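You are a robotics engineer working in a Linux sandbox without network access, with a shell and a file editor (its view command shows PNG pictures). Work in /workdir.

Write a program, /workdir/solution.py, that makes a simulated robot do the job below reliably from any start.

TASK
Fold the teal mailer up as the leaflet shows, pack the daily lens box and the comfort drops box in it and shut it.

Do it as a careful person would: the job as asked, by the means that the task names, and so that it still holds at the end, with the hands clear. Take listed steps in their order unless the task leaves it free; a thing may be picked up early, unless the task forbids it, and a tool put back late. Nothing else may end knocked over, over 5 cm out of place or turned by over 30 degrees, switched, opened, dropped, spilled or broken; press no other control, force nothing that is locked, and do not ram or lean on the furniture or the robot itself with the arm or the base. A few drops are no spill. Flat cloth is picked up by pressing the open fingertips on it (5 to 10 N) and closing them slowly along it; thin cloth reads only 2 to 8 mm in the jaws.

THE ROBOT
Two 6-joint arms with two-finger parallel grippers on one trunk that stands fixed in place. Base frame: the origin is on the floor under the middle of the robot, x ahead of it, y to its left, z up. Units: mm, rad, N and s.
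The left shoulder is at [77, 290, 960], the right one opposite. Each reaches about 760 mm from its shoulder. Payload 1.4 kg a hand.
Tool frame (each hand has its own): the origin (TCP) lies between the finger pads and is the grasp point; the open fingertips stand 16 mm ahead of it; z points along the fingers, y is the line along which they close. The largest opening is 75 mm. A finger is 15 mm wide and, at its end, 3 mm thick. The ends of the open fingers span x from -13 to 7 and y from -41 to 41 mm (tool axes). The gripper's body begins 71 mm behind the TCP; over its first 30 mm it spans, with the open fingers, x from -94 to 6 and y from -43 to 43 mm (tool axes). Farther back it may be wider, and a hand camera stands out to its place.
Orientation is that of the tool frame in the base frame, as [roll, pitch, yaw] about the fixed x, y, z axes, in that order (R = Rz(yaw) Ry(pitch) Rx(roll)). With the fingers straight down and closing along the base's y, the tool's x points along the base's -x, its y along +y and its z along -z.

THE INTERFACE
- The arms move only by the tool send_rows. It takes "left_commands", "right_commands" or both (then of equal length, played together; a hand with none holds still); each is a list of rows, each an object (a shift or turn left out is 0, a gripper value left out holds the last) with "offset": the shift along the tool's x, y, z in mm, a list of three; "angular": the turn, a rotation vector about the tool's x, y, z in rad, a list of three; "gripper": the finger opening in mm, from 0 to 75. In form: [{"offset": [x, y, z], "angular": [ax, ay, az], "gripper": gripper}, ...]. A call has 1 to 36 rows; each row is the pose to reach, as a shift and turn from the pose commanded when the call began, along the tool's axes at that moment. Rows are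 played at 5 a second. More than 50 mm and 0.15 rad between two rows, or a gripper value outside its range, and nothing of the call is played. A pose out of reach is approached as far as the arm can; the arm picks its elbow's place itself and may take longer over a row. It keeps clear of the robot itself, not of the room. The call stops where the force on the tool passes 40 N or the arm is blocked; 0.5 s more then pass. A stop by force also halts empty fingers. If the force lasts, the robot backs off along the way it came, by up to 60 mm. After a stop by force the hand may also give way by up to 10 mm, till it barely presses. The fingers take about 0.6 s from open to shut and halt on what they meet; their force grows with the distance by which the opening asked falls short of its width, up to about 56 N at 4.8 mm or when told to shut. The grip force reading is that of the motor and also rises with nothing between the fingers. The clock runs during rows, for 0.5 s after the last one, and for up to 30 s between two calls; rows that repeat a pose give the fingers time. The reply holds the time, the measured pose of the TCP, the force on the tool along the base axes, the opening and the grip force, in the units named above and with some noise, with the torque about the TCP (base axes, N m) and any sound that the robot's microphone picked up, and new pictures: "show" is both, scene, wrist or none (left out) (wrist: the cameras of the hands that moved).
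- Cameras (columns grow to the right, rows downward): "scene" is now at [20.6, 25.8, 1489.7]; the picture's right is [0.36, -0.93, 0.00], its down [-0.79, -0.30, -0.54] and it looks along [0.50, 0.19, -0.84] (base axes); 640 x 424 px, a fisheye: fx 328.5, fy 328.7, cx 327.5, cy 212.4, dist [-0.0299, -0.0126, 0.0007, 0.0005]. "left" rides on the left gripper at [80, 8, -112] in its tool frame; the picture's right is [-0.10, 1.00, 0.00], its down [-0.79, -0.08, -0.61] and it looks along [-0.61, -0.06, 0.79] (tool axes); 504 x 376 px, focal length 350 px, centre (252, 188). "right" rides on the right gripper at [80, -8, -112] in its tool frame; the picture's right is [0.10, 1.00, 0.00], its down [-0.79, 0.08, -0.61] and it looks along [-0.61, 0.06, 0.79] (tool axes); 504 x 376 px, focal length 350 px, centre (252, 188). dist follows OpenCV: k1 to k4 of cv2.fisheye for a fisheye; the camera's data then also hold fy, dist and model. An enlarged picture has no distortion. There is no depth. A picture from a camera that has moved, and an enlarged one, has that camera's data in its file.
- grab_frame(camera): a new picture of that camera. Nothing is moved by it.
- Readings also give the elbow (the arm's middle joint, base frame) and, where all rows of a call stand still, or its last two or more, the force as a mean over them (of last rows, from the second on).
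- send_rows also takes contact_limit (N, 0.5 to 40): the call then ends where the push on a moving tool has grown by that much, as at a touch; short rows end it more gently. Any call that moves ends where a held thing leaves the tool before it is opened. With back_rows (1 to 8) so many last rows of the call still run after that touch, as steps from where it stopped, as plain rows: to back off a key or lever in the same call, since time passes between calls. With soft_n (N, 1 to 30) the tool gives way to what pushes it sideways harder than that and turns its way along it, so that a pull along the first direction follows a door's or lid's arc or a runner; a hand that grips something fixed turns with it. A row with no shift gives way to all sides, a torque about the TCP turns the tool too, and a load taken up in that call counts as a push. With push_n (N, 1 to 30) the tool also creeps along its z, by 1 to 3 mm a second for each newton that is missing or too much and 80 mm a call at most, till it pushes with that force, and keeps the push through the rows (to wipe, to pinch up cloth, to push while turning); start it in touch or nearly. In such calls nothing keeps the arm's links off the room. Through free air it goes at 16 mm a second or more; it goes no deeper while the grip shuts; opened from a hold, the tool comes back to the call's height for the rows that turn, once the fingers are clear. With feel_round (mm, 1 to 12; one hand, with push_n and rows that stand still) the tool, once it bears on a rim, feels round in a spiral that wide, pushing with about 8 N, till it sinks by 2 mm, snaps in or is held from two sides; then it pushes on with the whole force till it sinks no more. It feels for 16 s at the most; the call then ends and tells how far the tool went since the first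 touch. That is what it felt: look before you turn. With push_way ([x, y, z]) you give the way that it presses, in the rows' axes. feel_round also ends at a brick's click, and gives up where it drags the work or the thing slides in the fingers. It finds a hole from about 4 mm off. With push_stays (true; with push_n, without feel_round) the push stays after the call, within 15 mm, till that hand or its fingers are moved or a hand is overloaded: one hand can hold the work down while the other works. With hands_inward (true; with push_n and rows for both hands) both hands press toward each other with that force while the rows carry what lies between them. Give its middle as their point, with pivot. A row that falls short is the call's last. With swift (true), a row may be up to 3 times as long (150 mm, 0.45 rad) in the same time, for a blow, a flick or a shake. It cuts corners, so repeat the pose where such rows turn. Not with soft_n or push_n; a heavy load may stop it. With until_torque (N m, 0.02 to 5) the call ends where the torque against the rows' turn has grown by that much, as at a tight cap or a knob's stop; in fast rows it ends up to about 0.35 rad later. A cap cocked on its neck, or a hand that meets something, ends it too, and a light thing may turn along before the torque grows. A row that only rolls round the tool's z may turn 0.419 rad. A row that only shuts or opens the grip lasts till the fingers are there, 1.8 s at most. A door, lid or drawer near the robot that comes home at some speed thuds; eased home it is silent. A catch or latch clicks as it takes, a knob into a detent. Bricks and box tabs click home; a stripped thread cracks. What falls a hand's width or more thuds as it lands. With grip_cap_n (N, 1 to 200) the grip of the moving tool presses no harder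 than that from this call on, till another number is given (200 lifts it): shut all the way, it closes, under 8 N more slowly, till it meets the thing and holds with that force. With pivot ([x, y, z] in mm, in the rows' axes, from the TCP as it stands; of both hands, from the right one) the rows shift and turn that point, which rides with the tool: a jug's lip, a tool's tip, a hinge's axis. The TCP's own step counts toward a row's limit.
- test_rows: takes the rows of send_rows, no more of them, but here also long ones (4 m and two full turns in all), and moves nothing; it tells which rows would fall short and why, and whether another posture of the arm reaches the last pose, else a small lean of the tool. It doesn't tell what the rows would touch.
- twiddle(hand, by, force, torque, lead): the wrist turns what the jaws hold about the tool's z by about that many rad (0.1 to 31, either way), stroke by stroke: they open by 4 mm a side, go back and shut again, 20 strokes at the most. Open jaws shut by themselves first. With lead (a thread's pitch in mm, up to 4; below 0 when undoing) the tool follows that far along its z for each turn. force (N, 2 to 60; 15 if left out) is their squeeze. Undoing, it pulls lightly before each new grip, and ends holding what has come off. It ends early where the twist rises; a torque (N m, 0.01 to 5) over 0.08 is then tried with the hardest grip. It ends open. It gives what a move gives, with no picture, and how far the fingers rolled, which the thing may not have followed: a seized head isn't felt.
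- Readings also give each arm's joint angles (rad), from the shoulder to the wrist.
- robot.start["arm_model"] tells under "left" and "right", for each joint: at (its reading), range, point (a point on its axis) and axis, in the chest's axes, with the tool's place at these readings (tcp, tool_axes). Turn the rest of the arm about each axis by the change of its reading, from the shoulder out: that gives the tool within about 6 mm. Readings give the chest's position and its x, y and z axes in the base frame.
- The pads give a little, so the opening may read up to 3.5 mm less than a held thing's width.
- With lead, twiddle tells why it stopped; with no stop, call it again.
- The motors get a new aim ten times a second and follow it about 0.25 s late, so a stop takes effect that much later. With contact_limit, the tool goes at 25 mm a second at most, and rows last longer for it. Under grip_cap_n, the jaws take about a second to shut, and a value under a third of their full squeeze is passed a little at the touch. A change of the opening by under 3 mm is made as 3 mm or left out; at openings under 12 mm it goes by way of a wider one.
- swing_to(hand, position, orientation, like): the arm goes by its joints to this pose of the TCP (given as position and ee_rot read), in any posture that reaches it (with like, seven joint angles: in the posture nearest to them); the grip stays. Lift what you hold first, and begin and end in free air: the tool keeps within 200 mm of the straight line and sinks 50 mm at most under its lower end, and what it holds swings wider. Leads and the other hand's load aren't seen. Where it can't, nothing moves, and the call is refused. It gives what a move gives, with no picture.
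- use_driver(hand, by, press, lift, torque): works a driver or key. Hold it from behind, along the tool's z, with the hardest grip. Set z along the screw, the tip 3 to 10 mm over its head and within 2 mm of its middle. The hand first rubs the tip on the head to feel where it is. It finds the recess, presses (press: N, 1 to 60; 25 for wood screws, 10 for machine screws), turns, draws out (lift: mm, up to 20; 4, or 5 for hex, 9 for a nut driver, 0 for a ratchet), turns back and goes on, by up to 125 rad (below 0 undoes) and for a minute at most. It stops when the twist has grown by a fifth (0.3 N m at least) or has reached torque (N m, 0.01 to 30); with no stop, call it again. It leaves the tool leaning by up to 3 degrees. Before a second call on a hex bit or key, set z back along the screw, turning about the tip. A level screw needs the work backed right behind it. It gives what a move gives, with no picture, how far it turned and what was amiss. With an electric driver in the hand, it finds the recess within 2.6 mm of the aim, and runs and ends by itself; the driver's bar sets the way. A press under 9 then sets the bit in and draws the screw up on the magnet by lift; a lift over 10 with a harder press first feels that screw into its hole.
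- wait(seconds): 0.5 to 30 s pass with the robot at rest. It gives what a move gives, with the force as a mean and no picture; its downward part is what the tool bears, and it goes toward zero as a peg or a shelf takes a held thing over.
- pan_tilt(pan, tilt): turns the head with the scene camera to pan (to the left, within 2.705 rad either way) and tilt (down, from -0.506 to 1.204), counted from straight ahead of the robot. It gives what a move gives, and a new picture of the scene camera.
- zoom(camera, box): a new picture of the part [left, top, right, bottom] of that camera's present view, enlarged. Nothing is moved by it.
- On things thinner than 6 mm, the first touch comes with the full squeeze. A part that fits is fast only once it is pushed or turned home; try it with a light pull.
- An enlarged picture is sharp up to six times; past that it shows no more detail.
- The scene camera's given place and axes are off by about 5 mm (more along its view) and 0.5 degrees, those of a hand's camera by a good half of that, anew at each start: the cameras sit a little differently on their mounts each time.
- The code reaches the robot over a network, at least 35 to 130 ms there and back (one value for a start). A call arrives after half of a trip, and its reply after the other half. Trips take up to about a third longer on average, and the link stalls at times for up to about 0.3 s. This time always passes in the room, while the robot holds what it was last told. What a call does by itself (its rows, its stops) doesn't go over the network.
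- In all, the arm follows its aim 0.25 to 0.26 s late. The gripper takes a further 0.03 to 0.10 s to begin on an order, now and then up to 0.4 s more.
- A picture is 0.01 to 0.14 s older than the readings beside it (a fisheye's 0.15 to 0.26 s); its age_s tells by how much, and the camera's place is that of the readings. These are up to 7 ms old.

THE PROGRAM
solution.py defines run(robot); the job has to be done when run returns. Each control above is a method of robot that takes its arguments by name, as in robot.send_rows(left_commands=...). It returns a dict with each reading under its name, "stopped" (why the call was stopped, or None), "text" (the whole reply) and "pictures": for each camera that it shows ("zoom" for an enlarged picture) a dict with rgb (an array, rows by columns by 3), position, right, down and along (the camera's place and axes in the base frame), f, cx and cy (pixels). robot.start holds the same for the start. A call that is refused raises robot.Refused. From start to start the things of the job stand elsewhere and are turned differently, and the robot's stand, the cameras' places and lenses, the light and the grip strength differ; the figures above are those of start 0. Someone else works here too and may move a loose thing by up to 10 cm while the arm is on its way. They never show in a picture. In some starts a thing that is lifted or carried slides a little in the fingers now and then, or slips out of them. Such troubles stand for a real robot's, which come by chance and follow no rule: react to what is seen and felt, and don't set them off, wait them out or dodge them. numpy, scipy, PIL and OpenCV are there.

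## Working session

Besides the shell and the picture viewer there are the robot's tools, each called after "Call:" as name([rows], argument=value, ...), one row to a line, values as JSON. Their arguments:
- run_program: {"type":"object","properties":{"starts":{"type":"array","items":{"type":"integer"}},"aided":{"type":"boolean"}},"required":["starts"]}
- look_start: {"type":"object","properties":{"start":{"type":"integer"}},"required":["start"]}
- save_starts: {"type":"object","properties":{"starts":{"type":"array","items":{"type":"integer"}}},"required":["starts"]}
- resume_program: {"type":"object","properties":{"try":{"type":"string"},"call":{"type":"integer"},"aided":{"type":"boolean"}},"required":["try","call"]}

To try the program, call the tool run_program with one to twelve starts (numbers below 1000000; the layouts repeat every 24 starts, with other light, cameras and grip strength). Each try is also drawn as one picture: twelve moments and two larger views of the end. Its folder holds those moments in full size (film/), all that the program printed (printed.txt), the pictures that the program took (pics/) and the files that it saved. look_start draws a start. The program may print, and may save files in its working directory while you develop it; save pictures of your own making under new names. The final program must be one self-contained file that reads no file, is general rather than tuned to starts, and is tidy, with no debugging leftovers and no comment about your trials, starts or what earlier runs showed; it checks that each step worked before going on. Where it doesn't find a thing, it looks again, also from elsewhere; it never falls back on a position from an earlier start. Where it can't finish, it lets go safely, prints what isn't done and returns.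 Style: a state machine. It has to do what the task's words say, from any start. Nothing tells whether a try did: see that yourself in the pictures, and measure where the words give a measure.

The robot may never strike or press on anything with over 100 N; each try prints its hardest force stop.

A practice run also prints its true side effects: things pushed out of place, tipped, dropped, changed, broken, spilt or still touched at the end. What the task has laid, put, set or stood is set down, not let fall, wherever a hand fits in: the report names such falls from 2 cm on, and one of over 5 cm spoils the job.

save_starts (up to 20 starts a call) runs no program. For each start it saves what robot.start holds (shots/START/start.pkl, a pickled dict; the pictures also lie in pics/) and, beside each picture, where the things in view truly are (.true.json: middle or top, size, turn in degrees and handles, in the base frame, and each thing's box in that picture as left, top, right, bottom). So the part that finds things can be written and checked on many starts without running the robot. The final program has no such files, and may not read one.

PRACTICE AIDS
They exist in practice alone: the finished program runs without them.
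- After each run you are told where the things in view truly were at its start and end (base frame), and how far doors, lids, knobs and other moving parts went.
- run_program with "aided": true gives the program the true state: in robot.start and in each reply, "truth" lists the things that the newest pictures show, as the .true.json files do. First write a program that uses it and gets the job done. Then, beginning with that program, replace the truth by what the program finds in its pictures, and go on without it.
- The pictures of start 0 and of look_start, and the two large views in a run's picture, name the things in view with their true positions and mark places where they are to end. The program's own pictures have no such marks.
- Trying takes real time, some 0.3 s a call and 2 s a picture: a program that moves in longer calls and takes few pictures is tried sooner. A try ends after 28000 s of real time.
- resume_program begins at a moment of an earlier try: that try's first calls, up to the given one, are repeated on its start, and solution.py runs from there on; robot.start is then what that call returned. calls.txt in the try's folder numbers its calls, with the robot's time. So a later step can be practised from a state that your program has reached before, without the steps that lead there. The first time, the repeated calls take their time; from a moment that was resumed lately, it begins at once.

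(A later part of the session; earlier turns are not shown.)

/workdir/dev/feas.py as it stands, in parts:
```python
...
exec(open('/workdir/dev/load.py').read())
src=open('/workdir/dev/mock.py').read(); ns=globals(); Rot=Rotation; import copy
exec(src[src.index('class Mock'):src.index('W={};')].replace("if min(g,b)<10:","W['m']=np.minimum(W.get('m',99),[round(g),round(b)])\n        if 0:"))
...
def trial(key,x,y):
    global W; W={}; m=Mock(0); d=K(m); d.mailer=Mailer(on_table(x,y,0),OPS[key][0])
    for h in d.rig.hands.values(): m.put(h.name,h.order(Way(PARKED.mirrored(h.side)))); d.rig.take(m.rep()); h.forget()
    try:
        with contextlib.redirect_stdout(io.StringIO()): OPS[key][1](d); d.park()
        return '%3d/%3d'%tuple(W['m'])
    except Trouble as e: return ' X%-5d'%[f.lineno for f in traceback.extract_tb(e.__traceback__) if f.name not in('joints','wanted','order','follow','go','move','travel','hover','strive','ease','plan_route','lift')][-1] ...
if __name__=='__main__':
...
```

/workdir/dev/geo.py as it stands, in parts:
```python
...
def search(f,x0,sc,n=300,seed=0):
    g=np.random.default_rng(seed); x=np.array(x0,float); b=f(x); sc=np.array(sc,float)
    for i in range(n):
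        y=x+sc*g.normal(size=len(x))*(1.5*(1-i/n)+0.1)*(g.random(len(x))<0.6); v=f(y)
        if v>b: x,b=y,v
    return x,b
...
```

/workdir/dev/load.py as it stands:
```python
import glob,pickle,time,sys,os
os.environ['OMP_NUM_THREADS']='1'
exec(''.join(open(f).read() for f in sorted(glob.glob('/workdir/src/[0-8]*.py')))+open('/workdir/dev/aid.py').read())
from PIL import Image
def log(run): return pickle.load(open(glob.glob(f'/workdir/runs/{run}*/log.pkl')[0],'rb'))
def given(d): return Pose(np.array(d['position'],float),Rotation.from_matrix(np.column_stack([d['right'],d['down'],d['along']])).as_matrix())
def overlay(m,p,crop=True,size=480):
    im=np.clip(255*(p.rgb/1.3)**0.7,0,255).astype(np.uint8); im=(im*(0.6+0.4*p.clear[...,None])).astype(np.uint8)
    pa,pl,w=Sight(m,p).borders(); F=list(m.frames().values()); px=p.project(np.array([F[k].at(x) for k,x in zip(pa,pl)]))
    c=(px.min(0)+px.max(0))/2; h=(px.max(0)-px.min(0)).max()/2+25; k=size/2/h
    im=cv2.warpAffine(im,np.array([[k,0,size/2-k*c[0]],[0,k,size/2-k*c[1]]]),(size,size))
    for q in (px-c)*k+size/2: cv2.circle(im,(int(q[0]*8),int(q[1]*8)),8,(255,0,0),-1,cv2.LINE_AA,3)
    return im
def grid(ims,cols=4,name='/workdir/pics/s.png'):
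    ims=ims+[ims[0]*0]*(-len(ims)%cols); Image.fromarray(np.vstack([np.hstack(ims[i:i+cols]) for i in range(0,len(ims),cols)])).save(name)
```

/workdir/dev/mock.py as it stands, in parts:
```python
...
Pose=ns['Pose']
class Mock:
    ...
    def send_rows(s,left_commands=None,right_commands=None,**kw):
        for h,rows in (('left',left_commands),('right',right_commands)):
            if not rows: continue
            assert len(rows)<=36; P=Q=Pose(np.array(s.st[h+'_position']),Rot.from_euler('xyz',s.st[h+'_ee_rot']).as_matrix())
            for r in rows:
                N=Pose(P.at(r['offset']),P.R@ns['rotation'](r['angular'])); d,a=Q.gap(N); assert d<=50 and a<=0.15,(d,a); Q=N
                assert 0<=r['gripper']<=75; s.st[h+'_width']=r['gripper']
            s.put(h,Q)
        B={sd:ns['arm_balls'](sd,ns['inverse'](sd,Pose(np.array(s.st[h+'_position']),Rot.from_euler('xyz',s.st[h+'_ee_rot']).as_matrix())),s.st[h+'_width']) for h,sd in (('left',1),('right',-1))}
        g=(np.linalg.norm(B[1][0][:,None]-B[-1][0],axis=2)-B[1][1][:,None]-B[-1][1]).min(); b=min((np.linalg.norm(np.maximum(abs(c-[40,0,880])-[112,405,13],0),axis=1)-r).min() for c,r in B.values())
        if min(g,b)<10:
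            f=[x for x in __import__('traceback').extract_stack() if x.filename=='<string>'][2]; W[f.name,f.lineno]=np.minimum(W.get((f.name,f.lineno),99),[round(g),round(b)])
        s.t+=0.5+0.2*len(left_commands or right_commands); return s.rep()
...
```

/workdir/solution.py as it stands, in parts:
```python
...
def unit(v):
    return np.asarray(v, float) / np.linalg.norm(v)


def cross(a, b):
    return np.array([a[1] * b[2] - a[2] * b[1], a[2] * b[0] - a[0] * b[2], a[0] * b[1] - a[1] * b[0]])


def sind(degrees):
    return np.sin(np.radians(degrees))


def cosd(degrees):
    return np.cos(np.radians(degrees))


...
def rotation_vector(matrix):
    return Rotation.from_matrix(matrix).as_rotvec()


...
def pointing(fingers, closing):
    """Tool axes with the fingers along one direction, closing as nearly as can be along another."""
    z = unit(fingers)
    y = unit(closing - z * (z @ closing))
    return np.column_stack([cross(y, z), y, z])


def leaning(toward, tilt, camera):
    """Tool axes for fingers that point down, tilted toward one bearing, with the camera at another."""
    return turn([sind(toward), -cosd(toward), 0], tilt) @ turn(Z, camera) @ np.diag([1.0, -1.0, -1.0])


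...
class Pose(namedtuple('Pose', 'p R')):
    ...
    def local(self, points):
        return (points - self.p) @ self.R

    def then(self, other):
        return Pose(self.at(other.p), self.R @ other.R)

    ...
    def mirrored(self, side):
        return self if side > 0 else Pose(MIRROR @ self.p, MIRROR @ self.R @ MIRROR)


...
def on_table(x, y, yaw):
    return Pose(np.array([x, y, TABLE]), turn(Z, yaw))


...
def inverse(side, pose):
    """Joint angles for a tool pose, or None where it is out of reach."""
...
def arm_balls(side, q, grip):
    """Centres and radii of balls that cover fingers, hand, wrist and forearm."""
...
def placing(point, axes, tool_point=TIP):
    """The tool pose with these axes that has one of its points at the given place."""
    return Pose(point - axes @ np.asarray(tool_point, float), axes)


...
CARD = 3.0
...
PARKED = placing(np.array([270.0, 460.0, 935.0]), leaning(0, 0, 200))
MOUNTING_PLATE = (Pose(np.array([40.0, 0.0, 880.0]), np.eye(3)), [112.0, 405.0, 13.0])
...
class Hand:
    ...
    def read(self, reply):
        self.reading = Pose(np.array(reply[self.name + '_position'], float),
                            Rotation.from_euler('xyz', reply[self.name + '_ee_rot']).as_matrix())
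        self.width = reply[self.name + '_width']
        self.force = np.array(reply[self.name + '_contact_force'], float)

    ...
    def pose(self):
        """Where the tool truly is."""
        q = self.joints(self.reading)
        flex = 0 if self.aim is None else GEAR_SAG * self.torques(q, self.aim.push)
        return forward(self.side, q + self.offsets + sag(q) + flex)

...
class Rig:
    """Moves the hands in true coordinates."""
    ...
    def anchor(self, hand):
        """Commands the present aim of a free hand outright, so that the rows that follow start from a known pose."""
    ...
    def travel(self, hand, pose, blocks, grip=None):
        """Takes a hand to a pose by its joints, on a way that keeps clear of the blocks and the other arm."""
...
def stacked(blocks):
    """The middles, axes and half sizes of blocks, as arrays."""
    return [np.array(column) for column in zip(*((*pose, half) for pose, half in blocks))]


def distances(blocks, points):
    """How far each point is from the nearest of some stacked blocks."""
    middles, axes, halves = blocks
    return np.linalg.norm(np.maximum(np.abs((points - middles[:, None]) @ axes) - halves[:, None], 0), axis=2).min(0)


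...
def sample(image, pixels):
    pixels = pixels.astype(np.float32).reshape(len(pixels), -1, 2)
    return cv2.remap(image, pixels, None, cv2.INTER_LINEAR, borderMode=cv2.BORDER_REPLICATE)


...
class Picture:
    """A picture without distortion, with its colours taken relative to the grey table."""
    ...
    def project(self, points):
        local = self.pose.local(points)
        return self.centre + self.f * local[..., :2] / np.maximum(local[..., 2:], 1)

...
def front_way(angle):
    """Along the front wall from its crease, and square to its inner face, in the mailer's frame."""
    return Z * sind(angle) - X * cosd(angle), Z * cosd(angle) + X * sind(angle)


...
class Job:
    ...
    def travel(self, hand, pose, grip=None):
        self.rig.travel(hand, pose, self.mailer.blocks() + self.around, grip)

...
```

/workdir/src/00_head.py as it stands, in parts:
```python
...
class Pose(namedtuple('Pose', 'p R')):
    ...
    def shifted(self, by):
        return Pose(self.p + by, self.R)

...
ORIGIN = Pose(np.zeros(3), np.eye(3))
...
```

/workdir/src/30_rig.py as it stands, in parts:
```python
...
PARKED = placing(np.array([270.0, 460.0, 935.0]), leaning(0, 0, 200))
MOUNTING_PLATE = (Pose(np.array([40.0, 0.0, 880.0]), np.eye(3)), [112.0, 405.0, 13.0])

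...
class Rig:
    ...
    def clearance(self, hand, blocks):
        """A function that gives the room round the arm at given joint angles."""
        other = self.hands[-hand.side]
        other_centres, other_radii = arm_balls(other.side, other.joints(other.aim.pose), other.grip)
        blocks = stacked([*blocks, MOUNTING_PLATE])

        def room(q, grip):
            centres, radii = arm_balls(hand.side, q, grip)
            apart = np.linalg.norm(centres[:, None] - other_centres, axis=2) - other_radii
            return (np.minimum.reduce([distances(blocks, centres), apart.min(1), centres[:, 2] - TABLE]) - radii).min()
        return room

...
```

```bash
cd /workdir; cat > /tmp/w.py <<'E'
def run(robot):
    rig=Rig(robot); h=rig.left; import re
    for lean in (10,25,40):
        for tilt in (12,20,30):
            along, inward = front_way(0); down = X * sind(tilt) - Z * cosd(tilt)
            axes = pointing(down * cosd(lean) - Y * sind(lean), cross(down, Y)); rim = [-54, 22, CARD / 2] + 62 * along - inward * CARD / 2
            xs=np.arange(400,295,-3.); Ps=[on_table(x,0,0).then(placing(rim+18*down,axes,(7,-37.5,16))) for x in xs]
            rows=[{'offset':h.reading.local(P.p).tolist(),'angular':rotation_vector(h.reading.R.T@P.R).tolist()} for P in Ps]
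            t=robot.test_rows(left_commands=rows)['text']
            cl=[round((distances(stacked([MOUNTING_PLATE]),c)-r).min()) for c,r in (arm_balls(1,inverse(1,P),75) for P in Ps)]
            print(lean,tilt,'model zero at',[x for x,c in zip(xs,cl) if c<=0][:1],t[:230].replace('\n',' '))
E
cat src/[0-4]*.py /tmp/w.py > solution.py
```

```text
(no output)
```

Call:
run_program(starts=[4], aided=true)

```text
start 4: the program crashed; ended at 0 s after 0 calls; force stops 0; side effects: none; picture: runs/053_start4/film.png
truly, at the start (base frame, mm): teal mailer middle [429.0, -5.0, 741.0], turned -88.0 degrees; daily lens box middle [433.0, 316.0, 750.0], turned 20.0 degrees; teal mailer inside top [433.0, -5.0, 743.0], turned -88.0 degrees; comfort drops box middle [380.0, -301.0, 749.0], turned 22.0 degrees; teal mailer left front ear middle [342.0, 101.0, 741.0], turned to -0.0 degrees (shut 90.0, open 0.0); teal mailer left wall top middle [425.0, 149.0, 741.0], turned to 0.0 degrees (shut 90.0, open 0.0); teal mailer left outer wall middle [426.0, 114.0, 741.0], turned to -0.0 degrees (shut 90.0, open 0.0); teal mailer left inner wall middle [424.0, 184.0, 741.0], turned to 0.0 degrees (shut 90.0, open 0.0); teal mailer front wall middle [344.0, -8.0, 741.0], turned to 0.0 degrees (shut 90.0, open 0.0); teal mailer right front ear middle [348.0, -117.0, 741.0], turned to -0.0 degrees (shut 90.0, open 0.0); teal mailer right outer wall middle [432.0, -125.0, 741.0], turned to -0.0 degrees (shut 90.0, open 0.0); teal mailer right wall top middle [433.0, -160.0, 741.0], turned to 0.0 degrees (shut 90.0, open 0.0); teal mailer right inner wall middle [434.0, -195.0, 741.0], turned to 0.0 degrees (shut 90.0, open 0.0); teal mailer left back ear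 middle [510.0, 106.0, 741.0], turned to 0.0 degrees (shut 90.0, open 0.0); teal mailer back wall middle [515.0, -3.0, 741.0], turned to -0.0 degrees (shut 90.0, open 0.0); teal mailer right back ear middle [516.0, -112.0, 741.0], turned to 0.0 degrees (shut 90.0, open 0.0)
truly, at the end (base frame, mm): teal mailer middle [429.0, -5.0, 741.0], turned -88.0 degrees; daily lens box middle [433.0, 316.0, 750.0], turned 20.0 degrees; teal mailer inside top [433.0, -5.0, 743.0], turned -88.0 degrees; comfort drops box middle [380.0, -301.0, 749.0], turned 22.0 degrees; teal mailer left front ear middle [342.0, 101.0, 741.0], turned to -0.0 degrees (shut 90.0, open 0.0); teal mailer left wall top middle [425.0, 149.0, 741.0], turned to 0.0 degrees (shut 90.0, open 0.0); teal mailer left outer wall middle [426.0, 114.0, 741.0], turned to -0.0 degrees (shut 90.0, open 0.0); teal mailer left inner wall middle [424.0, 184.0, 741.0], turned to 0.0 degrees (shut 90.0, open 0.0); teal mailer front wall middle [344.0, -8.0, 741.0], turned to 0.0 degrees (shut 90.0, open 0.0); teal mailer right front ear middle [348.0, -117.0, 741.0], turned to -0.0 degrees (shut 90.0, open 0.0); teal mailer right outer wall middle [432.0, -125.0, 741.0], turned to -0.0 degrees (shut 90.0, open 0.0); teal mailer right wall top middle [433.0, -160.0, 741.0], turned to 0.0 degrees (shut 90.0, open 0.0); teal mailer right inner wall middle [434.0, -195.0, 741.0], turned to 0.0 degrees (shut 90.0, open 0.0); teal mailer left back ear middle [510.0, 106.0, 741.0], turned to 0.0 degrees (shut 90.0, open 0.0); teal mailer back wall middle [515.0, -3.0, 741.0], turned to -0.0 degrees (shut 90.0, open 0.0); teal mailer right back ear middle [516.0, -112.0, 741.0], turned to 0.0 degrees (shut 90.0, open 0.0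)
truly, parts that move: teal mailer left front ear turns from 90 (shut) to 0 (open) degrees: -0 at the start, -0 to -0 on the way, -0 at the end; teal mailer left wall top turns from 90 (shut) to 0 (open) degrees: 0 at the start, 0 to 0 on the way, 0 at the end; teal mailer left outer wall turns from 90 (shut) to 0 (open) degrees: -0 at the start, -0 to -0 on the way, -0 at the end; teal mailer left inner wall turns from 90 (shut) to 0 (open) degrees: 0 at the start, 0 to 0 on the way, 0 at the end; teal mailer front wall turns from 90 (shut) to 0 (open) degrees: 0 at the start, 0 to 0 on the way, 0 at the end; teal mailer right front ear turns from 90 (shut) to 0 (open) degrees: -0 at the start, -0 to -0 on the way, -0 at the end; teal mailer right outer wall turns from 90 (shut) to 0 (open) degrees: -0 at the start, -0 to -0 on the way, -0 at the end; teal mailer right wall top turns from 90 (shut) to 0 (open) degrees: 0 at the start, 0 to 0 on the way, 0 at the end
Traceback (most recent call last):
  File "solution.py", line 875, in run
    along, inward = front_way(0); down = X * sind(tilt) - Z * cosd(tilt)
                    ^^^^^^^^^
NameError: name 'front_way' is not defined
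```

```bash
cd /workdir; cat src/[0-8]*.py /tmp/w.py > solution.py
```

```text
(no output)
```

Call:
run_program(starts=[4], aided=true)

```text
start 4: the program ran to its end; ended at 1 s after 9 calls; force stops 0; side effects: none; picture: runs/054_start4/film.png
truly, at the start (base frame, mm): teal mailer middle [429.0, -5.0, 741.0], turned -88.0 degrees; daily lens box middle [433.0, 316.0, 750.0], turned 20.0 degrees; teal mailer inside top [433.0, -5.0, 743.0], turned -88.0 degrees; comfort drops box middle [380.0, -301.0, 749.0], turned 22.0 degrees; teal mailer left front ear middle [342.0, 101.0, 741.0], turned to -0.0 degrees (shut 90.0, open 0.0); teal mailer left wall top middle [425.0, 149.0, 741.0], turned to 0.0 degrees (shut 90.0, open 0.0); teal mailer left outer wall middle [426.0, 114.0, 741.0], turned to -0.0 degrees (shut 90.0, open 0.0); teal mailer left inner wall middle [424.0, 184.0, 741.0], turned to 0.0 degrees (shut 90.0, open 0.0); teal mailer front wall middle [344.0, -8.0, 741.0], turned to 0.0 degrees (shut 90.0, open 0.0); teal mailer right front ear middle [348.0, -117.0, 741.0], turned to -0.0 degrees (shut 90.0, open 0.0); teal mailer right outer wall middle [432.0, -125.0, 741.0], turned to -0.0 degrees (shut 90.0, open 0.0); teal mailer right wall top middle [433.0, -160.0, 741.0], turned to 0.0 degrees (shut 90.0, open 0.0); teal mailer right inner wall middle [434.0, -195.0, 741.0], turned to 0.0 degrees (shut 90.0, open 0.0); teal mailer left back ear middle [510.0, 106.0, 741.0], turned to 0.0 degrees (shut 90.0, open 0.0); teal mailer back wall middle [515.0, -3.0, 741.0], turned to -0.0 degrees (shut 90.0, open 0.0); teal mailer right back ear middle [516.0, -112.0, 741.0], turned to 0.0 degrees (shut 90.0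, open 0.0)
truly, at the end (base frame, mm): teal mailer middle [429.0, -5.0, 741.0], turned -88.0 degrees; daily lens box middle [433.0, 316.0, 750.0], turned 20.0 degrees; teal mailer inside top [433.0, -5.0, 743.0], turned -88.0 degrees; comfort drops box middle [380.0, -301.0, 749.0], turned 22.0 degrees; teal mailer left front ear middle [342.0, 101.0, 741.0], turned to -0.0 degrees (shut 90.0, open 0.0); teal mailer left wall top middle [425.0, 149.0, 741.0], turned to 0.0 degrees (shut 90.0, open 0.0); teal mailer left outer wall middle [426.0, 114.0, 741.0], turned to -0.0 degrees (shut 90.0, open 0.0); teal mailer left inner wall middle [424.0, 184.0, 741.0], turned to 0.0 degrees (shut 90.0, open 0.0); teal mailer front wall middle [344.0, -8.0, 741.0], turned to 0.0 degrees (shut 90.0, open 0.0); teal mailer right front ear middle [348.0, -117.0, 741.0], turned to -0.0 degrees (shut 90.0, open 0.0); teal mailer right outer wall middle [432.0, -125.0, 741.0], turned to -0.0 degrees (shut 90.0, open 0.0); teal mailer right wall top middle [433.0, -160.0, 741.0], turned to 0.0 degrees (shut 90.0, open 0.0); teal mailer right inner wall middle [434.0, -195.0, 741.0], turned to 0.0 degrees (shut 90.0, open 0.0); teal mailer left back ear middle [510.0, 106.0, 741.0], turned to 0.0 degrees (shut 90.0, open 0.0); teal mailer back wall middle [515.0, -3.0, 741.0], turned to -0.0 degrees (shut 90.0, open 0.0); teal mailer right back ear middle [516.0, -112.0, 741.0], turned to 0.0 degrees (shut 90.0, open 0.0)
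truly, parts that move: teal mailer left front ear turns from 90 (shut) to 0 (open) degrees: -0 at the start, -0 to -0 on the way, -0 at the end; teal mailer left wall top turns from 90 (shut) to 0 (open) degrees: 0 at the start, 0 to 0 on the way, 0 at the end; teal mailer left outer wall turns from 90 (shut) to 0 (open) degrees: -0 at the start, -0 to -0 on the way, -0 at the end; teal mailer left inner wall turns from 90 (shut) to 0 (open) degrees: 0 at the start, 0 to 0 on the way, 0 at the end; teal mailer front wall turns from 90 (shut) to 0 (open) degrees: 0 at the start, 0 to 0 on the way, 0 at the end; teal mailer right front ear turns from 90 (shut) to 0 (open) degrees: -0 at the start, -0 to -0 on the way, -0 at the end; teal mailer right outer wall turns from 90 (shut) to 0 (open) degrees: -0 at the start, -0 to -0 on the way, -0 at the end; teal mailer right wall top turns from 90 (shut) to 0 (open) degrees: 0 at the start, 0 to 0 on the way, 0 at the end
10 12 model zero at [np.float64(301.0)] left hand would fall short: row 28, 29, 30, 31, 32, 33, 34, 35 (row 28: the arm would meet the robot's body; short by 3.0 mm and 0.0 rad; no clear posture reaches the last pose from here; it does with the tool turned by [0.017, 0.
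10 20 model zero at [np.float64(325.0)] left hand would fall short: row 25, 26, 27, 28, 29, 30, 31, 32, 33, 34, 35 (row 25: the arm would meet the robot's body; short by 4.0 mm and 0.0 rad; no clear posture reaches the last pose from here)
10 30 model zero at [np.float64(358.0)] left hand would fall short: row 21, 22, 23, 24, 25, 26, 27, 28, 29, 30, 31, 32, 33, 34, 35 (row 21: the arm would meet the robot's body; short by 4.0 mm and 0.0 rad; no clear posture reaches the last pose from here)
25 12 model zero at [np.float64(301.0)] left hand would fall short: row 27, 28, 29, 30, 31, 32, 33, 34, 35 (row 27: the arm would meet the robot's body; short by 4.0 mm and 0.0 rad; no clear posture reaches the last pose from here; it does with the tool turned by [0.052
25 20 model zero at [np.float64(325.0)] left hand would fall short: row 23, 24, 25, 26, 27, 28, 29, 30, 31, 32, 33, 34, 35 (row 23: the arm would meet the robot's body; short by 4.0 mm and 0.0 rad; no clear posture reaches the last pose from here)
25 30 model zero at [np.float64(358.0)] left hand would fall short: row 18, 19, 20, 21, 22, 23, 24, 25, 26, 27, 28, 29, 30, 31, 32, 33, 34, 35 (row 18: the arm would meet the robot's body; short by 3.0 mm and 0.0 rad; no clear posture reaches the last pose from here)
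40 12 model zero at [np.float64(304.0)] left hand would fall short: row 27, 28, 29, 30, 31, 32, 33, 34, 35 (row 27: the arm would meet the robot's body; short by 6.0 mm and 0.0 rad; no clear posture reaches the last pose from here; it does with the tool turned by [0.07,
40 20 model zero at [np.float64(325.0)] left hand would fall short: row 22, 23, 24, 25, 26, 27, 28, 29, 30, 31, 32, 33, 34, 35 (row 22: the arm would meet the robot's body; short by 5.0 mm and 0.0 rad; no clear posture reaches the last pose from here)
40 30 model zero at [np.float64(352.0)] left hand would fall short: row 17, 18, 19, 20, 21, 22, 23, 24, 25, 26, 27, 28, 29, 30, 31, 32, 33, 34, 35 (row 17: the arm would meet the robot's body; short by 5.0 mm and 0.0 rad; no clear posture reaches the last pose from here
```

```bash
cd /workdir; cat > /tmp/w.py <<'E'
import re
def run(robot):
    rig=Rig(robot); h=rig.left
    for k in rig.hands.values(): rig.anchor(k)
    rig.travel(rig.right,PARKED.mirrored(-1),[],0); rig.travel(h,placing(np.array([380,120,900.]),leaning(0,0,150)),[],0); rig.anchor(h)
    def limit(axes,y,z,grip):
        xs=np.arange(330,115,-6.); Ps=[placing(np.array([x,y,z]),axes) for x in xs]
        rows=[{'offset':h.command.local(P.p).tolist(),'angular':rotation_vector(h.command.R.T@P.R).tolist(),'gripper':grip} for P in Ps]
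        t=robot.test_rows(left_commands=rows)['text']; m=re.search(r'\(row (\d+): (.*?); short by ([\d.]+)',t)
        if not m: return '  -  '
        return '%3d%s'%(xs[int(m[1])-1]+min(float(m[3]),6),'b' if 'body' in m[2] else m[2][:14])
    for name,ax in (('v90',(0,0,90)),('v180',(0,0,180)),('v135',(0,0,135)),('s30',(-90,30,90)),('s50',(-90,50,90)),('s50c180',(-90,50,180)),('r30',(-120,35,90)),('r45',(-120,50,120)),('f30',(0,30,90))):
        for z,grip in ((740,0),(740,75),(700,0),(790,0)):
            if name!='v90' and (z,grip)!=(740,0): continue
            print(name,z,grip,[limit(leaning(*ax),y,z,grip) for y in (-80,0,60,120,200)])
E
cat src/[0-8]*.py /tmp/w.py > solution.py
```

```text
(no output)
```

Call:
run_program(starts=[7], aided=true)

```text
start 7: the program ran to its end; ended at 12 s after 71 calls; force stops 0; side effects: none; picture: runs/055_start7/film.png
truly, at the start (base frame, mm): teal mailer middle [460.0, -26.0, 741.0], turned -102.0 degrees; daily lens box middle [481.0, 321.0, 750.0], turned 100.0 degrees; teal mailer inside top [463.0, -27.0, 743.0], turned -102.0 degrees; comfort drops box middle [492.0, -336.0, 749.0], turned 144.0 degrees; teal mailer left front ear middle [401.0, 99.0, 741.0], turned to -0.0 degrees (shut 90.0, open 0.0); teal mailer front wall middle [376.0, -7.0, 741.0], turned to 0.0 degrees (shut 90.0, open 0.0); teal mailer left outer wall middle [485.0, 92.0, 741.0], turned to -0.0 degrees (shut 90.0, open 0.0); teal mailer left wall top middle [493.0, 126.0, 741.0], turned to 0.0 degrees (shut 90.0, open 0.0); teal mailer left inner wall middle [500.0, 159.0, 741.0], turned to 0.0 degrees (shut 90.0, open 0.0); teal mailer right front ear middle [354.0, -114.0, 741.0], turned to -0.0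 degrees (shut 90.0, open 0.0); teal mailer left back ear middle [565.0, 62.0, 741.0], turned to 0.0 degrees (shut 90.0, open 0.0); teal mailer back wall middle [543.0, -44.0, 741.0], turned to -0.0 degrees (shut 90.0, open 0.0); teal mailer right outer wall middle [434.0, -143.0, 741.0], turned to -0.0 degrees (shut 90.0, open 0.0); teal mailer right inner wall middle [419.0, -210.0, 741.0], turned to 0.0 degrees (shut 90.0, open 0.0); teal mailer right wall top middle [426.0, -177.0, 741.0], turned to 0.0 degrees (shut 90.0, open 0.0); teal mailer left lid wing middle [647.0, 35.0, 741.0], turned to 0.0 degrees (shut 90.0, open 0.0)
truly, at the end (base frame, mm): teal mailer middle [460.0, -26.0, 741.0], turned -102.0 degrees; daily lens box middle [481.0, 321.0, 750.0], turned 100.0 degrees; teal mailer inside top [463.0, -27.0, 743.0], turned -102.0 degrees; comfort drops box middle [492.0, -336.0, 749.0], turned 144.0 degrees; teal mailer left front ear middle [401.0, 99.0, 741.0], turned to -0.0 degrees (shut 90.0, open 0.0); teal mailer left outer wall middle [485.0, 92.0, 741.0], turned to -0.0 degrees (shut 90.0, open 0.0); teal mailer left wall top middle [493.0, 126.0, 741.0], turned to 0.0 degrees (shut 90.0, open 0.0); teal mailer left inner wall middle [500.0, 159.0, 741.0], turned to 0.0 degrees (shut 90.0, open 0.0); teal mailer front wall middle [376.0, -7.0, 741.0], turned to 0.0 degrees (shut 90.0, open 0.0); teal mailer left back ear middle [565.0, 62.0, 741.0], turned to 0.0 degrees (shut 90.0, open 0.0); teal mailer back wall middle [543.0, -44.0, 741.0], turned to -0.0 degrees (shut 90.0, open 0.0); teal mailer right front ear middle [354.0, -114.0, 741.0], turned to -0.0 degrees (shut 90.0, open 0.0); teal mailer right outer wall middle [434.0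, -143.0, 741.0], turned to -0.0 degrees (shut 90.0, open 0.0); teal mailer left lid wing middle [647.0, 35.0, 741.0], turned to 0.0 degrees (shut 90.0, open 0.0); teal mailer lid middle [625.0, -62.0, 741.0], turned to -0.0 degrees (shut 90.0, open 0.0); teal mailer right wall top middle [426.0, -177.0, 741.0], turned to 0.0 degrees (shut 90.0, open 0.0)
truly, parts that move: teal mailer left front ear turns from 90 (shut) to 0 (open) degrees: -0 at the start, -0 to -0 on the way, -0 at the end; teal mailer front wall turns from 90 (shut) to 0 (open) degrees: 0 at the start, 0 to 0 on the way, 0 at the end; teal mailer left outer wall turns from 90 (shut) to 0 (open) degrees: -0 at the start, -0 to -0 on the way, -0 at the end; teal mailer left wall top turns from 90 (shut) to 0 (open) degrees: 0 at the start, 0 to 0 on the way, 0 at the end; teal mailer left inner wall turns from 90 (shut) to 0 (open) degrees: 0 at the start, 0 to 0 on the way, 0 at the end; teal mailer right front ear turns from 90 (shut) to 0 (open) degrees: -0 at the start, -0 to -0 on the way, -0 at the end; teal mailer left back ear turns from 90 (shut) to 0 (open) degrees: 0 at the start, 0 to 0 on the way, 0 at the end; teal mailer back wall turns from 90 (shut) to 0 (open) degrees: -0 at the start, -0 to -0 on the way, -0 at the end
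v90 740 0 ['208b', '208b', '208b', '208b', '208b']
v90 740 75 ['208b', '208b', '208b', '208b', '208b']
v90 700 0 ['208b', '208b', '208b', '208b', '208b']
v90 790 0 ['186b', '186b', '186b', '186b', '186b']
v180 740 0 ['168b', '168b', '168b', '168b', '192b']
v135 740 0 ['192b', '192b', '192b', '192b', '192b']
s30 740 0 ['207b', '207b', '207b', '207b', '207b']
s50 740 0 ['204b', '204b', '204b', '204b', '204b']
s50c180 740 0 ['264b', '264b', '264b', '264b', '264b']
r30 740 0 ['174b', '174b', '174b', '174b', '174b']
r45 740 0 ['167b', '167b', '167b', '167b', '167b']
f30 740 0 ['263b', '263b', '264b', '264b', '264b']
```

```bash
cd /workdir; cat > /tmp/w.py <<'E'
import re
def run(robot):
    rig=Rig(robot); h=rig.left
    for k in rig.hands.values(): rig.anchor(k)
    rig.travel(rig.right,PARKED.mirrored(-1),[],0); rig.travel(h,placing(np.array([300,60,1000.]),leaning(0,0,130)),[],0); rig.anchor(h)
    def limit(axes,a,b):
        pts=np.linspace(a,b,36); Ps=[placing(p,axes) for p in pts]
        rows=[{'offset':h.command.local(P.p).tolist(),'angular':rotation_vector(h.command.R.T@P.R).tolist(),'gripper':0} for P in Ps]
        t=robot.test_rows(left_commands=rows)['text']; m=re.search(r'\(row (\d+): (.*?); short by ([\d.]+)',t)
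        if not m: return None
        p=pts[int(m[1])-1]-unit(np.subtract(b,a))*min(float(m[3]),8)
        return (int(p[0]),int(p[2]),'b' if 'body' in m[2] else m[2][:14])
    print('down',[limit(leaning(0,0,90),(x,0,990),(x,0,740)) for x in (80,110,130,140,150,160,170,180,190,200)])
    for name,ax in (('v90',(0,0,90)),('v180',(0,0,180)),('s50c180',(-90,50,180)),('s70c180',(-90,70,180)),('s70c90',(-90,70,90)),('f30',(0,30,90)),('f45',(0,45,90)),('f45c180',(0,45,180)),('d',(-45,55,150))):
        print(name,[(limit(leaning(*ax),(350,30,z),(100,30,z)) or [None])[0] for z in range(640,921,20)])
E
cat src/[0-8]*.py /tmp/w.py > solution.py
```

```text
(no output)
```

Call:
run_program(starts=[7], aided=true)

```text
start 7: the program crashed; ended at 5 s after 6 calls; force stops 0; side effects: none; picture: runs/056_start7/film.png
truly, at the start (base frame, mm): teal mailer middle [460.0, -26.0, 741.0], turned -102.0 degrees; daily lens box middle [481.0, 321.0, 750.0], turned 100.0 degrees; teal mailer inside top [463.0, -27.0, 743.0], turned -102.0 degrees; comfort drops box middle [492.0, -336.0, 749.0], turned 144.0 degrees; teal mailer left front ear middle [401.0, 99.0, 741.0], turned to -0.0 degrees (shut 90.0, open 0.0); teal mailer front wall middle [376.0, -7.0, 741.0], turned to 0.0 degrees (shut 90.0, open 0.0); teal mailer left outer wall middle [485.0, 92.0, 741.0], turned to -0.0 degrees (shut 90.0, open 0.0); teal mailer left wall top middle [493.0, 126.0, 741.0], turned to 0.0 degrees (shut 90.0, open 0.0); teal mailer left inner wall middle [500.0, 159.0, 741.0], turned to 0.0 degrees (shut 90.0, open 0.0); teal mailer right front ear middle [354.0, -114.0, 741.0], turned to -0.0 degrees (shut 90.0, open 0.0); teal mailer left back ear middle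 [565.0, 62.0, 741.0], turned to 0.0 degrees (shut 90.0, open 0.0); teal mailer back wall middle [543.0, -44.0, 741.0], turned to -0.0 degrees (shut 90.0, open 0.0); teal mailer right outer wall middle [434.0, -143.0, 741.0], turned to -0.0 degrees (shut 90.0, open 0.0); teal mailer right inner wall middle [419.0, -210.0, 741.0], turned to 0.0 degrees (shut 90.0, open 0.0); teal mailer right wall top middle [426.0, -177.0, 741.0], turned to 0.0 degrees (shut 90.0, open 0.0); teal mailer left lid wing middle [647.0, 35.0, 741.0], turned to 0.0 degrees (shut 90.0, open 0.0)
truly, at the end (base frame, mm): teal mailer middle [460.0, -26.0, 741.0], turned -102.0 degrees; daily lens box middle [481.0, 321.0, 750.0], turned 100.0 degrees; teal mailer inside top [463.0, -27.0, 743.0], turned -102.0 degrees; comfort drops box middle [492.0, -336.0, 749.0], turned 144.0 degrees; teal mailer left front ear middle [401.0, 99.0, 741.0], turned to -0.0 degrees (shut 90.0, open 0.0); teal mailer front wall middle [376.0, -7.0, 741.0], turned to 0.0 degrees (shut 90.0, open 0.0); teal mailer left outer wall middle [485.0, 92.0, 741.0], turned to -0.0 degrees (shut 90.0, open 0.0); teal mailer left wall top middle [493.0, 126.0, 741.0], turned to 0.0 degrees (shut 90.0, open 0.0); teal mailer left inner wall middle [500.0, 159.0, 741.0], turned to 0.0 degrees (shut 90.0, open 0.0); teal mailer right front ear middle [354.0, -114.0, 741.0], turned to -0.0 degrees (shut 90.0, open 0.0); teal mailer left back ear middle [565.0, 62.0, 741.0], turned to 0.0 degrees (shut 90.0, open 0.0); teal mailer right inner wall middle [419.0, -210.0, 741.0], turned to 0.0 degrees (shut 90.0, open 0.0); teal mailer back wall middle [543.0, -44.0, 741.0], turned to -0.0 degrees (shut 90.0, open 0.0);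 teal mailer right outer wall middle [434.0, -143.0, 741.0], turned to -0.0 degrees (shut 90.0, open 0.0); teal mailer right wall top middle [426.0, -177.0, 741.0], turned to 0.0 degrees (shut 90.0, open 0.0); teal mailer left lid wing middle [647.0, 35.0, 741.0], turned to 0.0 degrees (shut 90.0, open 0.0)
truly, parts that move: teal mailer left front ear turns from 90 (shut) to 0 (open) degrees: -0 at the start, -0 to -0 on the way, -0 at the end; teal mailer front wall turns from 90 (shut) to 0 (open) degrees: 0 at the start, 0 to 0 on the way, 0 at the end; teal mailer left outer wall turns from 90 (shut) to 0 (open) degrees: -0 at the start, -0 to -0 on the way, -0 at the end; teal mailer left wall top turns from 90 (shut) to 0 (open) degrees: 0 at the start, 0 to 0 on the way, 0 at the end; teal mailer left inner wall turns from 90 (shut) to 0 (open) degrees: 0 at the start, 0 to 0 on the way, 0 at the end; teal mailer right front ear turns from 90 (shut) to 0 (open) degrees: -0 at the start, -0 to -0 on the way, -0 at the end; teal mailer left back ear turns from 90 (shut) to 0 (open) degrees: 0 at the start, 0 to 0 on the way, 0 at the end; teal mailer back wall turns from 90 (shut) to 0 (open) degrees: -0 at the start, -0 to -0 on the way, -0 at the end
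Traceback (most recent call last):
  File "solution.py", line 1469, in run
    rig.travel(rig.right,PARKED.mirrored(-1),[],0); rig.travel(h,placing(np.array([300,60,1000.]),leaning(0,0,130)),[],0); rig.anchor(h)
                                                    ~~~~~~~~~~^^^^^^^^^^^^^^^^^^^^^^^^^^^^^^^^^^^^^^^^^^^^^^^^^^^^^^^^^^^
  File "solution.py", line 541, in travel
    route = plan_route(hand.side, hand.joints(hand.aim.pose), hand.joints(pose),
                                                              ~~~~~~~~~~~^^^^^^
  File "solution.py", line 349, in joints
    raise Trouble(f'a pose is out of the {self.name} arm\'s reach')
<run_path>.Trouble: a pose is out of the left arm's reach
```

```bash
cd /workdir; sed -i 's/np.array(\[300,60,1000.\]),leaning(0,0,130)/np.array([380,120,900.]),leaning(0,0,150)/; s/(x,0,990),(x,0,740)/(x,0,930),(x,0,720)/' /tmp/w.py; cat src/[0-8]*.py /tmp/w.py > solution.py; python3 - <<'E'
exec(open('/workdir/dev/load.py').read())
for n in (0,1,4,11):
    L=pickle.load(open(f'runs/052_start{n}/survey.pkl','rb')); p=Picture(L[0]['pic'],given(L[0]['pic']))
    xs=np.arange(150,235,0.5); g=np.stack(np.broadcast_arrays(xs[:,None],np.arange(-150,151,10.),740),-1); pr=np.median(sample(p.rgb.mean(2),p.project(g)),1); x=xs[np.argmax(pr[4:]-pr[:-4])+2]; e=p.pose.p
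    print(n,x,e,[(z,round(e[0]+(x-e[0])*(e[2]-z)/(e[2]-740))) for z in (830,860,893,920)])
E
```

```text
0 189.5 [  15.1    0.  1479.9] [(830, 168), (860, 161), (893, 153), (920, 147)]
1 195.0 [  15.1    0.  1479.8] [(830, 173), (860, 166), (893, 158), (920, 151)]
4 197.5 [  14.9   -0.1 1479.8] [(830, 175), (860, 168), (893, 160), (920, 153)]
11 194.5 [  14.9    0.  1479.8] [(830, 173), (860, 165), (893, 157), (920, 151)]
```

Call:
run_program(starts=[7], aided=true)

```text
start 7: the program ran to its end; ended at 17 s after 156 calls; force stops 0; side effects: none; picture: runs/057_start7/film.png
truly, at the start (base frame, mm): teal mailer middle [460.0, -26.0, 741.0], turned -102.0 degrees; daily lens box middle [481.0, 321.0, 750.0], turned 100.0 degrees; teal mailer inside top [463.0, -27.0, 743.0], turned -102.0 degrees; comfort drops box middle [492.0, -336.0, 749.0], turned 144.0 degrees; teal mailer left front ear middle [401.0, 99.0, 741.0], turned to -0.0 degrees (shut 90.0, open 0.0); teal mailer front wall middle [376.0, -7.0, 741.0], turned to 0.0 degrees (shut 90.0, open 0.0); teal mailer left outer wall middle [485.0, 92.0, 741.0], turned to -0.0 degrees (shut 90.0, open 0.0); teal mailer left wall top middle [493.0, 126.0, 741.0], turned to 0.0 degrees (shut 90.0, open 0.0); teal mailer left inner wall middle [500.0, 159.0, 741.0], turned to 0.0 degrees (shut 90.0, open 0.0); teal mailer right front ear middle [354.0, -114.0, 741.0], turned to -0.0 degrees (shut 90.0, open 0.0); teal mailer left back ear middle [565.0, 62.0, 741.0], turned to 0.0 degrees (shut 90.0, open 0.0); teal mailer back wall middle [543.0, -44.0, 741.0], turned to -0.0 degrees (shut 90.0, open 0.0); teal mailer right outer wall middle [434.0, -143.0, 741.0], turned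 to -0.0 degrees (shut 90.0, open 0.0); teal mailer right inner wall middle [419.0, -210.0, 741.0], turned to 0.0 degrees (shut 90.0, open 0.0); teal mailer right wall top middle [426.0, -177.0, 741.0], turned to 0.0 degrees (shut 90.0, open 0.0); teal mailer left lid wing middle [647.0, 35.0, 741.0], turned to 0.0 degrees (shut 90.0, open 0.0)
truly, at the end (base frame, mm): teal mailer middle [460.0, -26.0, 741.0], turned -102.0 degrees; daily lens box middle [481.0, 321.0, 750.0], turned 100.0 degrees; teal mailer inside top [463.0, -27.0, 743.0], turned -102.0 degrees; comfort drops box middle [492.0, -336.0, 749.0], turned 144.0 degrees; teal mailer left front ear middle [401.0, 99.0, 741.0], turned to -0.0 degrees (shut 90.0, open 0.0); teal mailer left outer wall middle [485.0, 92.0, 741.0], turned to -0.0 degrees (shut 90.0, open 0.0); teal mailer left wall top middle [493.0, 126.0, 741.0], turned to 0.0 degrees (shut 90.0, open 0.0); teal mailer left inner wall middle [500.0, 159.0, 741.0], turned to 0.0 degrees (shut 90.0, open 0.0); teal mailer front wall middle [376.0, -7.0, 741.0], turned to 0.0 degrees (shut 90.0, open 0.0); teal mailer left back ear middle [565.0, 62.0, 741.0], turned to 0.0 degrees (shut 90.0, open 0.0); teal mailer back wall middle [543.0, -44.0, 741.0], turned to -0.0 degrees (shut 90.0, open 0.0); teal mailer right front ear middle [354.0, -114.0, 741.0], turned to -0.0 degrees (shut 90.0, open 0.0); teal mailer right outer wall middle [434.0, -143.0, 741.0], turned to -0.0 degrees (shut 90.0, open 0.0); teal mailer left lid wing middle [647.0, 35.0, 741.0], turned to 0.0 degrees (shut 90.0, open 0.0); teal mailer lid middle [625.0, -62.0, 741.0], turned to -0.0 degrees (shut 90.0, open 0.0); teal mailer right wall top middle [426.0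, -177.0, 741.0], turned to 0.0 degrees (shut 90.0, open 0.0)
truly, parts that move: teal mailer left front ear turns from 90 (shut) to 0 (open) degrees: -0 at the start, -0 to -0 on the way, -0 at the end; teal mailer front wall turns from 90 (shut) to 0 (open) degrees: 0 at the start, 0 to 0 on the way, 0 at the end; teal mailer left outer wall turns from 90 (shut) to 0 (open) degrees: -0 at the start, -0 to -0 on the way, -0 at the end; teal mailer left wall top turns from 90 (shut) to 0 (open) degrees: 0 at the start, 0 to 0 on the way, 0 at the end; teal mailer left inner wall turns from 90 (shut) to 0 (open) degrees: 0 at the start, 0 to 0 on the way, 0 at the end; teal mailer right front ear turns from 90 (shut) to 0 (open) degrees: -0 at the start, -0 to -0 on the way, -0 at the end; teal mailer left back ear turns from 90 (shut) to 0 (open) degrees: 0 at the start, 0 to 0 on the way, 0 at the end; teal mailer back wall turns from 90 (shut) to 0 (open) degrees: -0 at the start, -0 to -0 on the way, -0 at the end
down [(80, 860, 'b'), (110, 860, 'b'), (130, 860, 'b'), (140, 860, 'b'), (150, 860, 'b'), (160, 860, 'b'), (170, 834, 'b'), (180, 808, 'b'), (190, 781, 'b'), (200, 779, 'b')]
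v90 [205, 192, 192, 208, 208, 208, 208, 188, 183, 175, 169, None, None, None, None]
v180 [243, 265, 265, 265, 264, 169, 169, 169, 169, 169, 169, None, None, None, None]
s50c180 [199, 199, 199, 258, 264, 265, 265, 262, 169, 169, 169, 168, None, None, None]
s70c180 [222, 221, 219, 215, 215, 250, 264, 264, 264, 262, 169, 168, 143, 135, 119]
s70c90 [270, 265, 261, 262, 261, 249, 215, 204, 200, 200, 185, 169, 168, 164, None]
f30 [308, 304, 291, 286, 275, 263, 250, 250, 246, 207, 179, 164, 121, 121, 121]
f45 [357, 356, 348, 341, 328, 321, 300, 279, 265, 262, 197, 164, 158, 158, 158]
f45c180 [326, 315, 296, 296, 293, 313, 332, 333, 333, 333, 188, 169, 136, 136, 136]
d [335, 335, 335, 326, 293, 265, 279, 300, 300, 300, 300, 283, None, None, None]
```

```bash
cd /workdir; python3 - <<'E'
s=open('src/30_rig.py').read()
s=s.replace("MOUNTING_PLATE = (Pose(np.array([40.0, 0.0, 880.0]), np.eye(3)), [112.0, 405.0, 13.0])",
"""TRUNK = [(ORIGIN.shifted([40, 0, 830]), [121, 405, 30]), *((ORIGIN.shifted([60, y, 890]), [55, 65, 30]) for y in (300, -300))]""")
s=s.replace("[*blocks, MOUNTING_PLATE]","blocks + TRUNK")
open('src/30_rig.py','w').write(s)
s=open('src/50_eyes.py').read().replace("stacked([MOUNTING_PLATE])","stacked(TRUNK)"); open('src/50_eyes.py','w').write(s)
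s=open('dev/mock.py').read().replace("abs(c-[40,0,880])-[112,405,13]","abs(c-[40,0,830])-[121,405,30]"); open('dev/mock.py','w').write(s)
E
cat > dev/s9.py <<'E'
exec(open('/workdir/dev/load.py').read())
def lim(ax,z):
    for x in range(370,100,-2):
        q=inverse(1,placing(np.array([x,30.,z]),ax))
        if q is None: return 'X'
        c,r=arm_balls(1,q,0)
        if (distances(stacked(TRUNK),c)-r).min()<0: return x
for name,ax in (('v90',(0,0,90)),('v180',(0,0,180)),('s50c180',(-90,50,180)),('s70c180',(-90,70,180)),('s70c90',(-90,70,90)),('f30',(0,30,90)),('f45',(0,45,90)),('f45c180',(0,45,180)),('d',(-45,55,150))):
    print(name,[lim(leaning(*ax),z) for z in range(640,861,20)])
E
python3 dev/s9.py
```

```text
v90 [202, 202, 200, 204, 204, 204, 204, 180, 178, 176, 170, 166]
v180 [156, 264, 264, 264, 264, 252, 170, 168, 166, 164, 164, 164]
s50c180 [198, 198, 198, 194, 264, 264, 264, 264, 170, 170, 166, 164]
s70c180 ['X', 'X', 'X', 'X', 214, 214, 264, 264, 264, 264, 170, 168]
s70c90 ['X', 'X', 'X', 260, 260, 250, 'X', 208, 204, 204, 'X', 'X']
f30 [314, 300, 292, 292, 288, 268, 256, 252, 246, 200, 188, 166]
f45 [358, 358, 354, 332, 330, 328, 318, 288, 268, 264, 204, 170]
f45c180 [328, 318, 298, 298, 292, 302, 334, 334, 334, 334, 326, 166]
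d [336, 336, 336, 328, 280, 274, 268, 296, 300, 300, 300, 298]
```

```bash
cd /workdir; python3 - <<'E'
s=open('dev/feas.py').read()
s=s.replace("    except Trouble as e:","    except TypeError: return ' Xcmd  '\n    except Trouble as e:")
open('dev/feas.py','w').write(s)
E
(python3 dev/feas.py "(325,345,370,395)" "(-70,0,70)" raise front back ears > /tmp/f1.txt 2>&1 &) ; timeout 570 python3 dev/feas.py "(350,375,400)" "(-60,-30,0,30,60)" side1 tuck shut; cat /tmp/f1.txt; cat src/[0-8]*.py | grep -n "" | sed -n '1089p;1121p;1208,1209p;1402,1403p'
```

```text
side1  350  18/ -7  17/ -7  17/ -7  18/ -7  21/ -7
side1  375  22/ 18  21/ 18  22/ 18  23/ 18  25/ 18
side1  400  27/ 43  26/ 43  26/ 43  27/ 43  29/ 43
tuck   350  X1403   X1403   91/ 65  90/ 66  90/ 65
tuck   375  X1403   91/ 90  91/ 90  90/ 90  90/ 91
tuck   400  X1403   92/ 99  91/ 99  91/ 99  90/ 99
shut   350  79/ 51  78/ 51  77/ 51  76/ 51  76/ 50
shut   375  78/ 70  78/ 70  76/ 71  76/ 71  76/ 70
shut   400  78/ 92  78/ 92  76/ 92  76/ 92  76/ 92
raise  325  44/  1  45/  1  46/  1
raise  345  44/ 17  44/ 18  46/ 18
raise  370  46/ 38  46/ 39  46/ 40
raise  395  47/ 61  47/ 62  47/ 63
front  325  26/-15  32/-15  39/-15
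front  345  26/  0  32/  0  38/  2
front  370  27/ 22  32/ 22  37/ 22
front  395  27/ 42  32/ 41  37/ 41
back   325  99/  8  99/  8  99/  8
back   345  99/ 23  99/ 23  99/ 23
back   370  99/ 46  99/ 46  Xcmd  
back   395  99/ 70  99/ 70  X1121 
ears   325  85/ -3  90/ -3  92/ -5
ears   345  84/ 16  90/ 16  93/ 14
ears   370  84/ 41  89/ 41  92/ 40
ears   395  83/ 66  88/ 67  91/ 65
1089:        self.hover(worker, outside, 75, 30)
1121:        self.travel(worker, self.behind_lid(side, start).shifted(self.way(0, 100 * side, 0)), 0)
1208:            self.travel(worker, start.shifted(self.way(0, 25 * side, 12)), 0)
1209:            rig.move(worker, start, pace=15)
1402:        self.travel(worker, pose.shifted(self.way(0, 36 * side, 0)), 45)
1403:        rig.move(worker, pose, pace=15)
```

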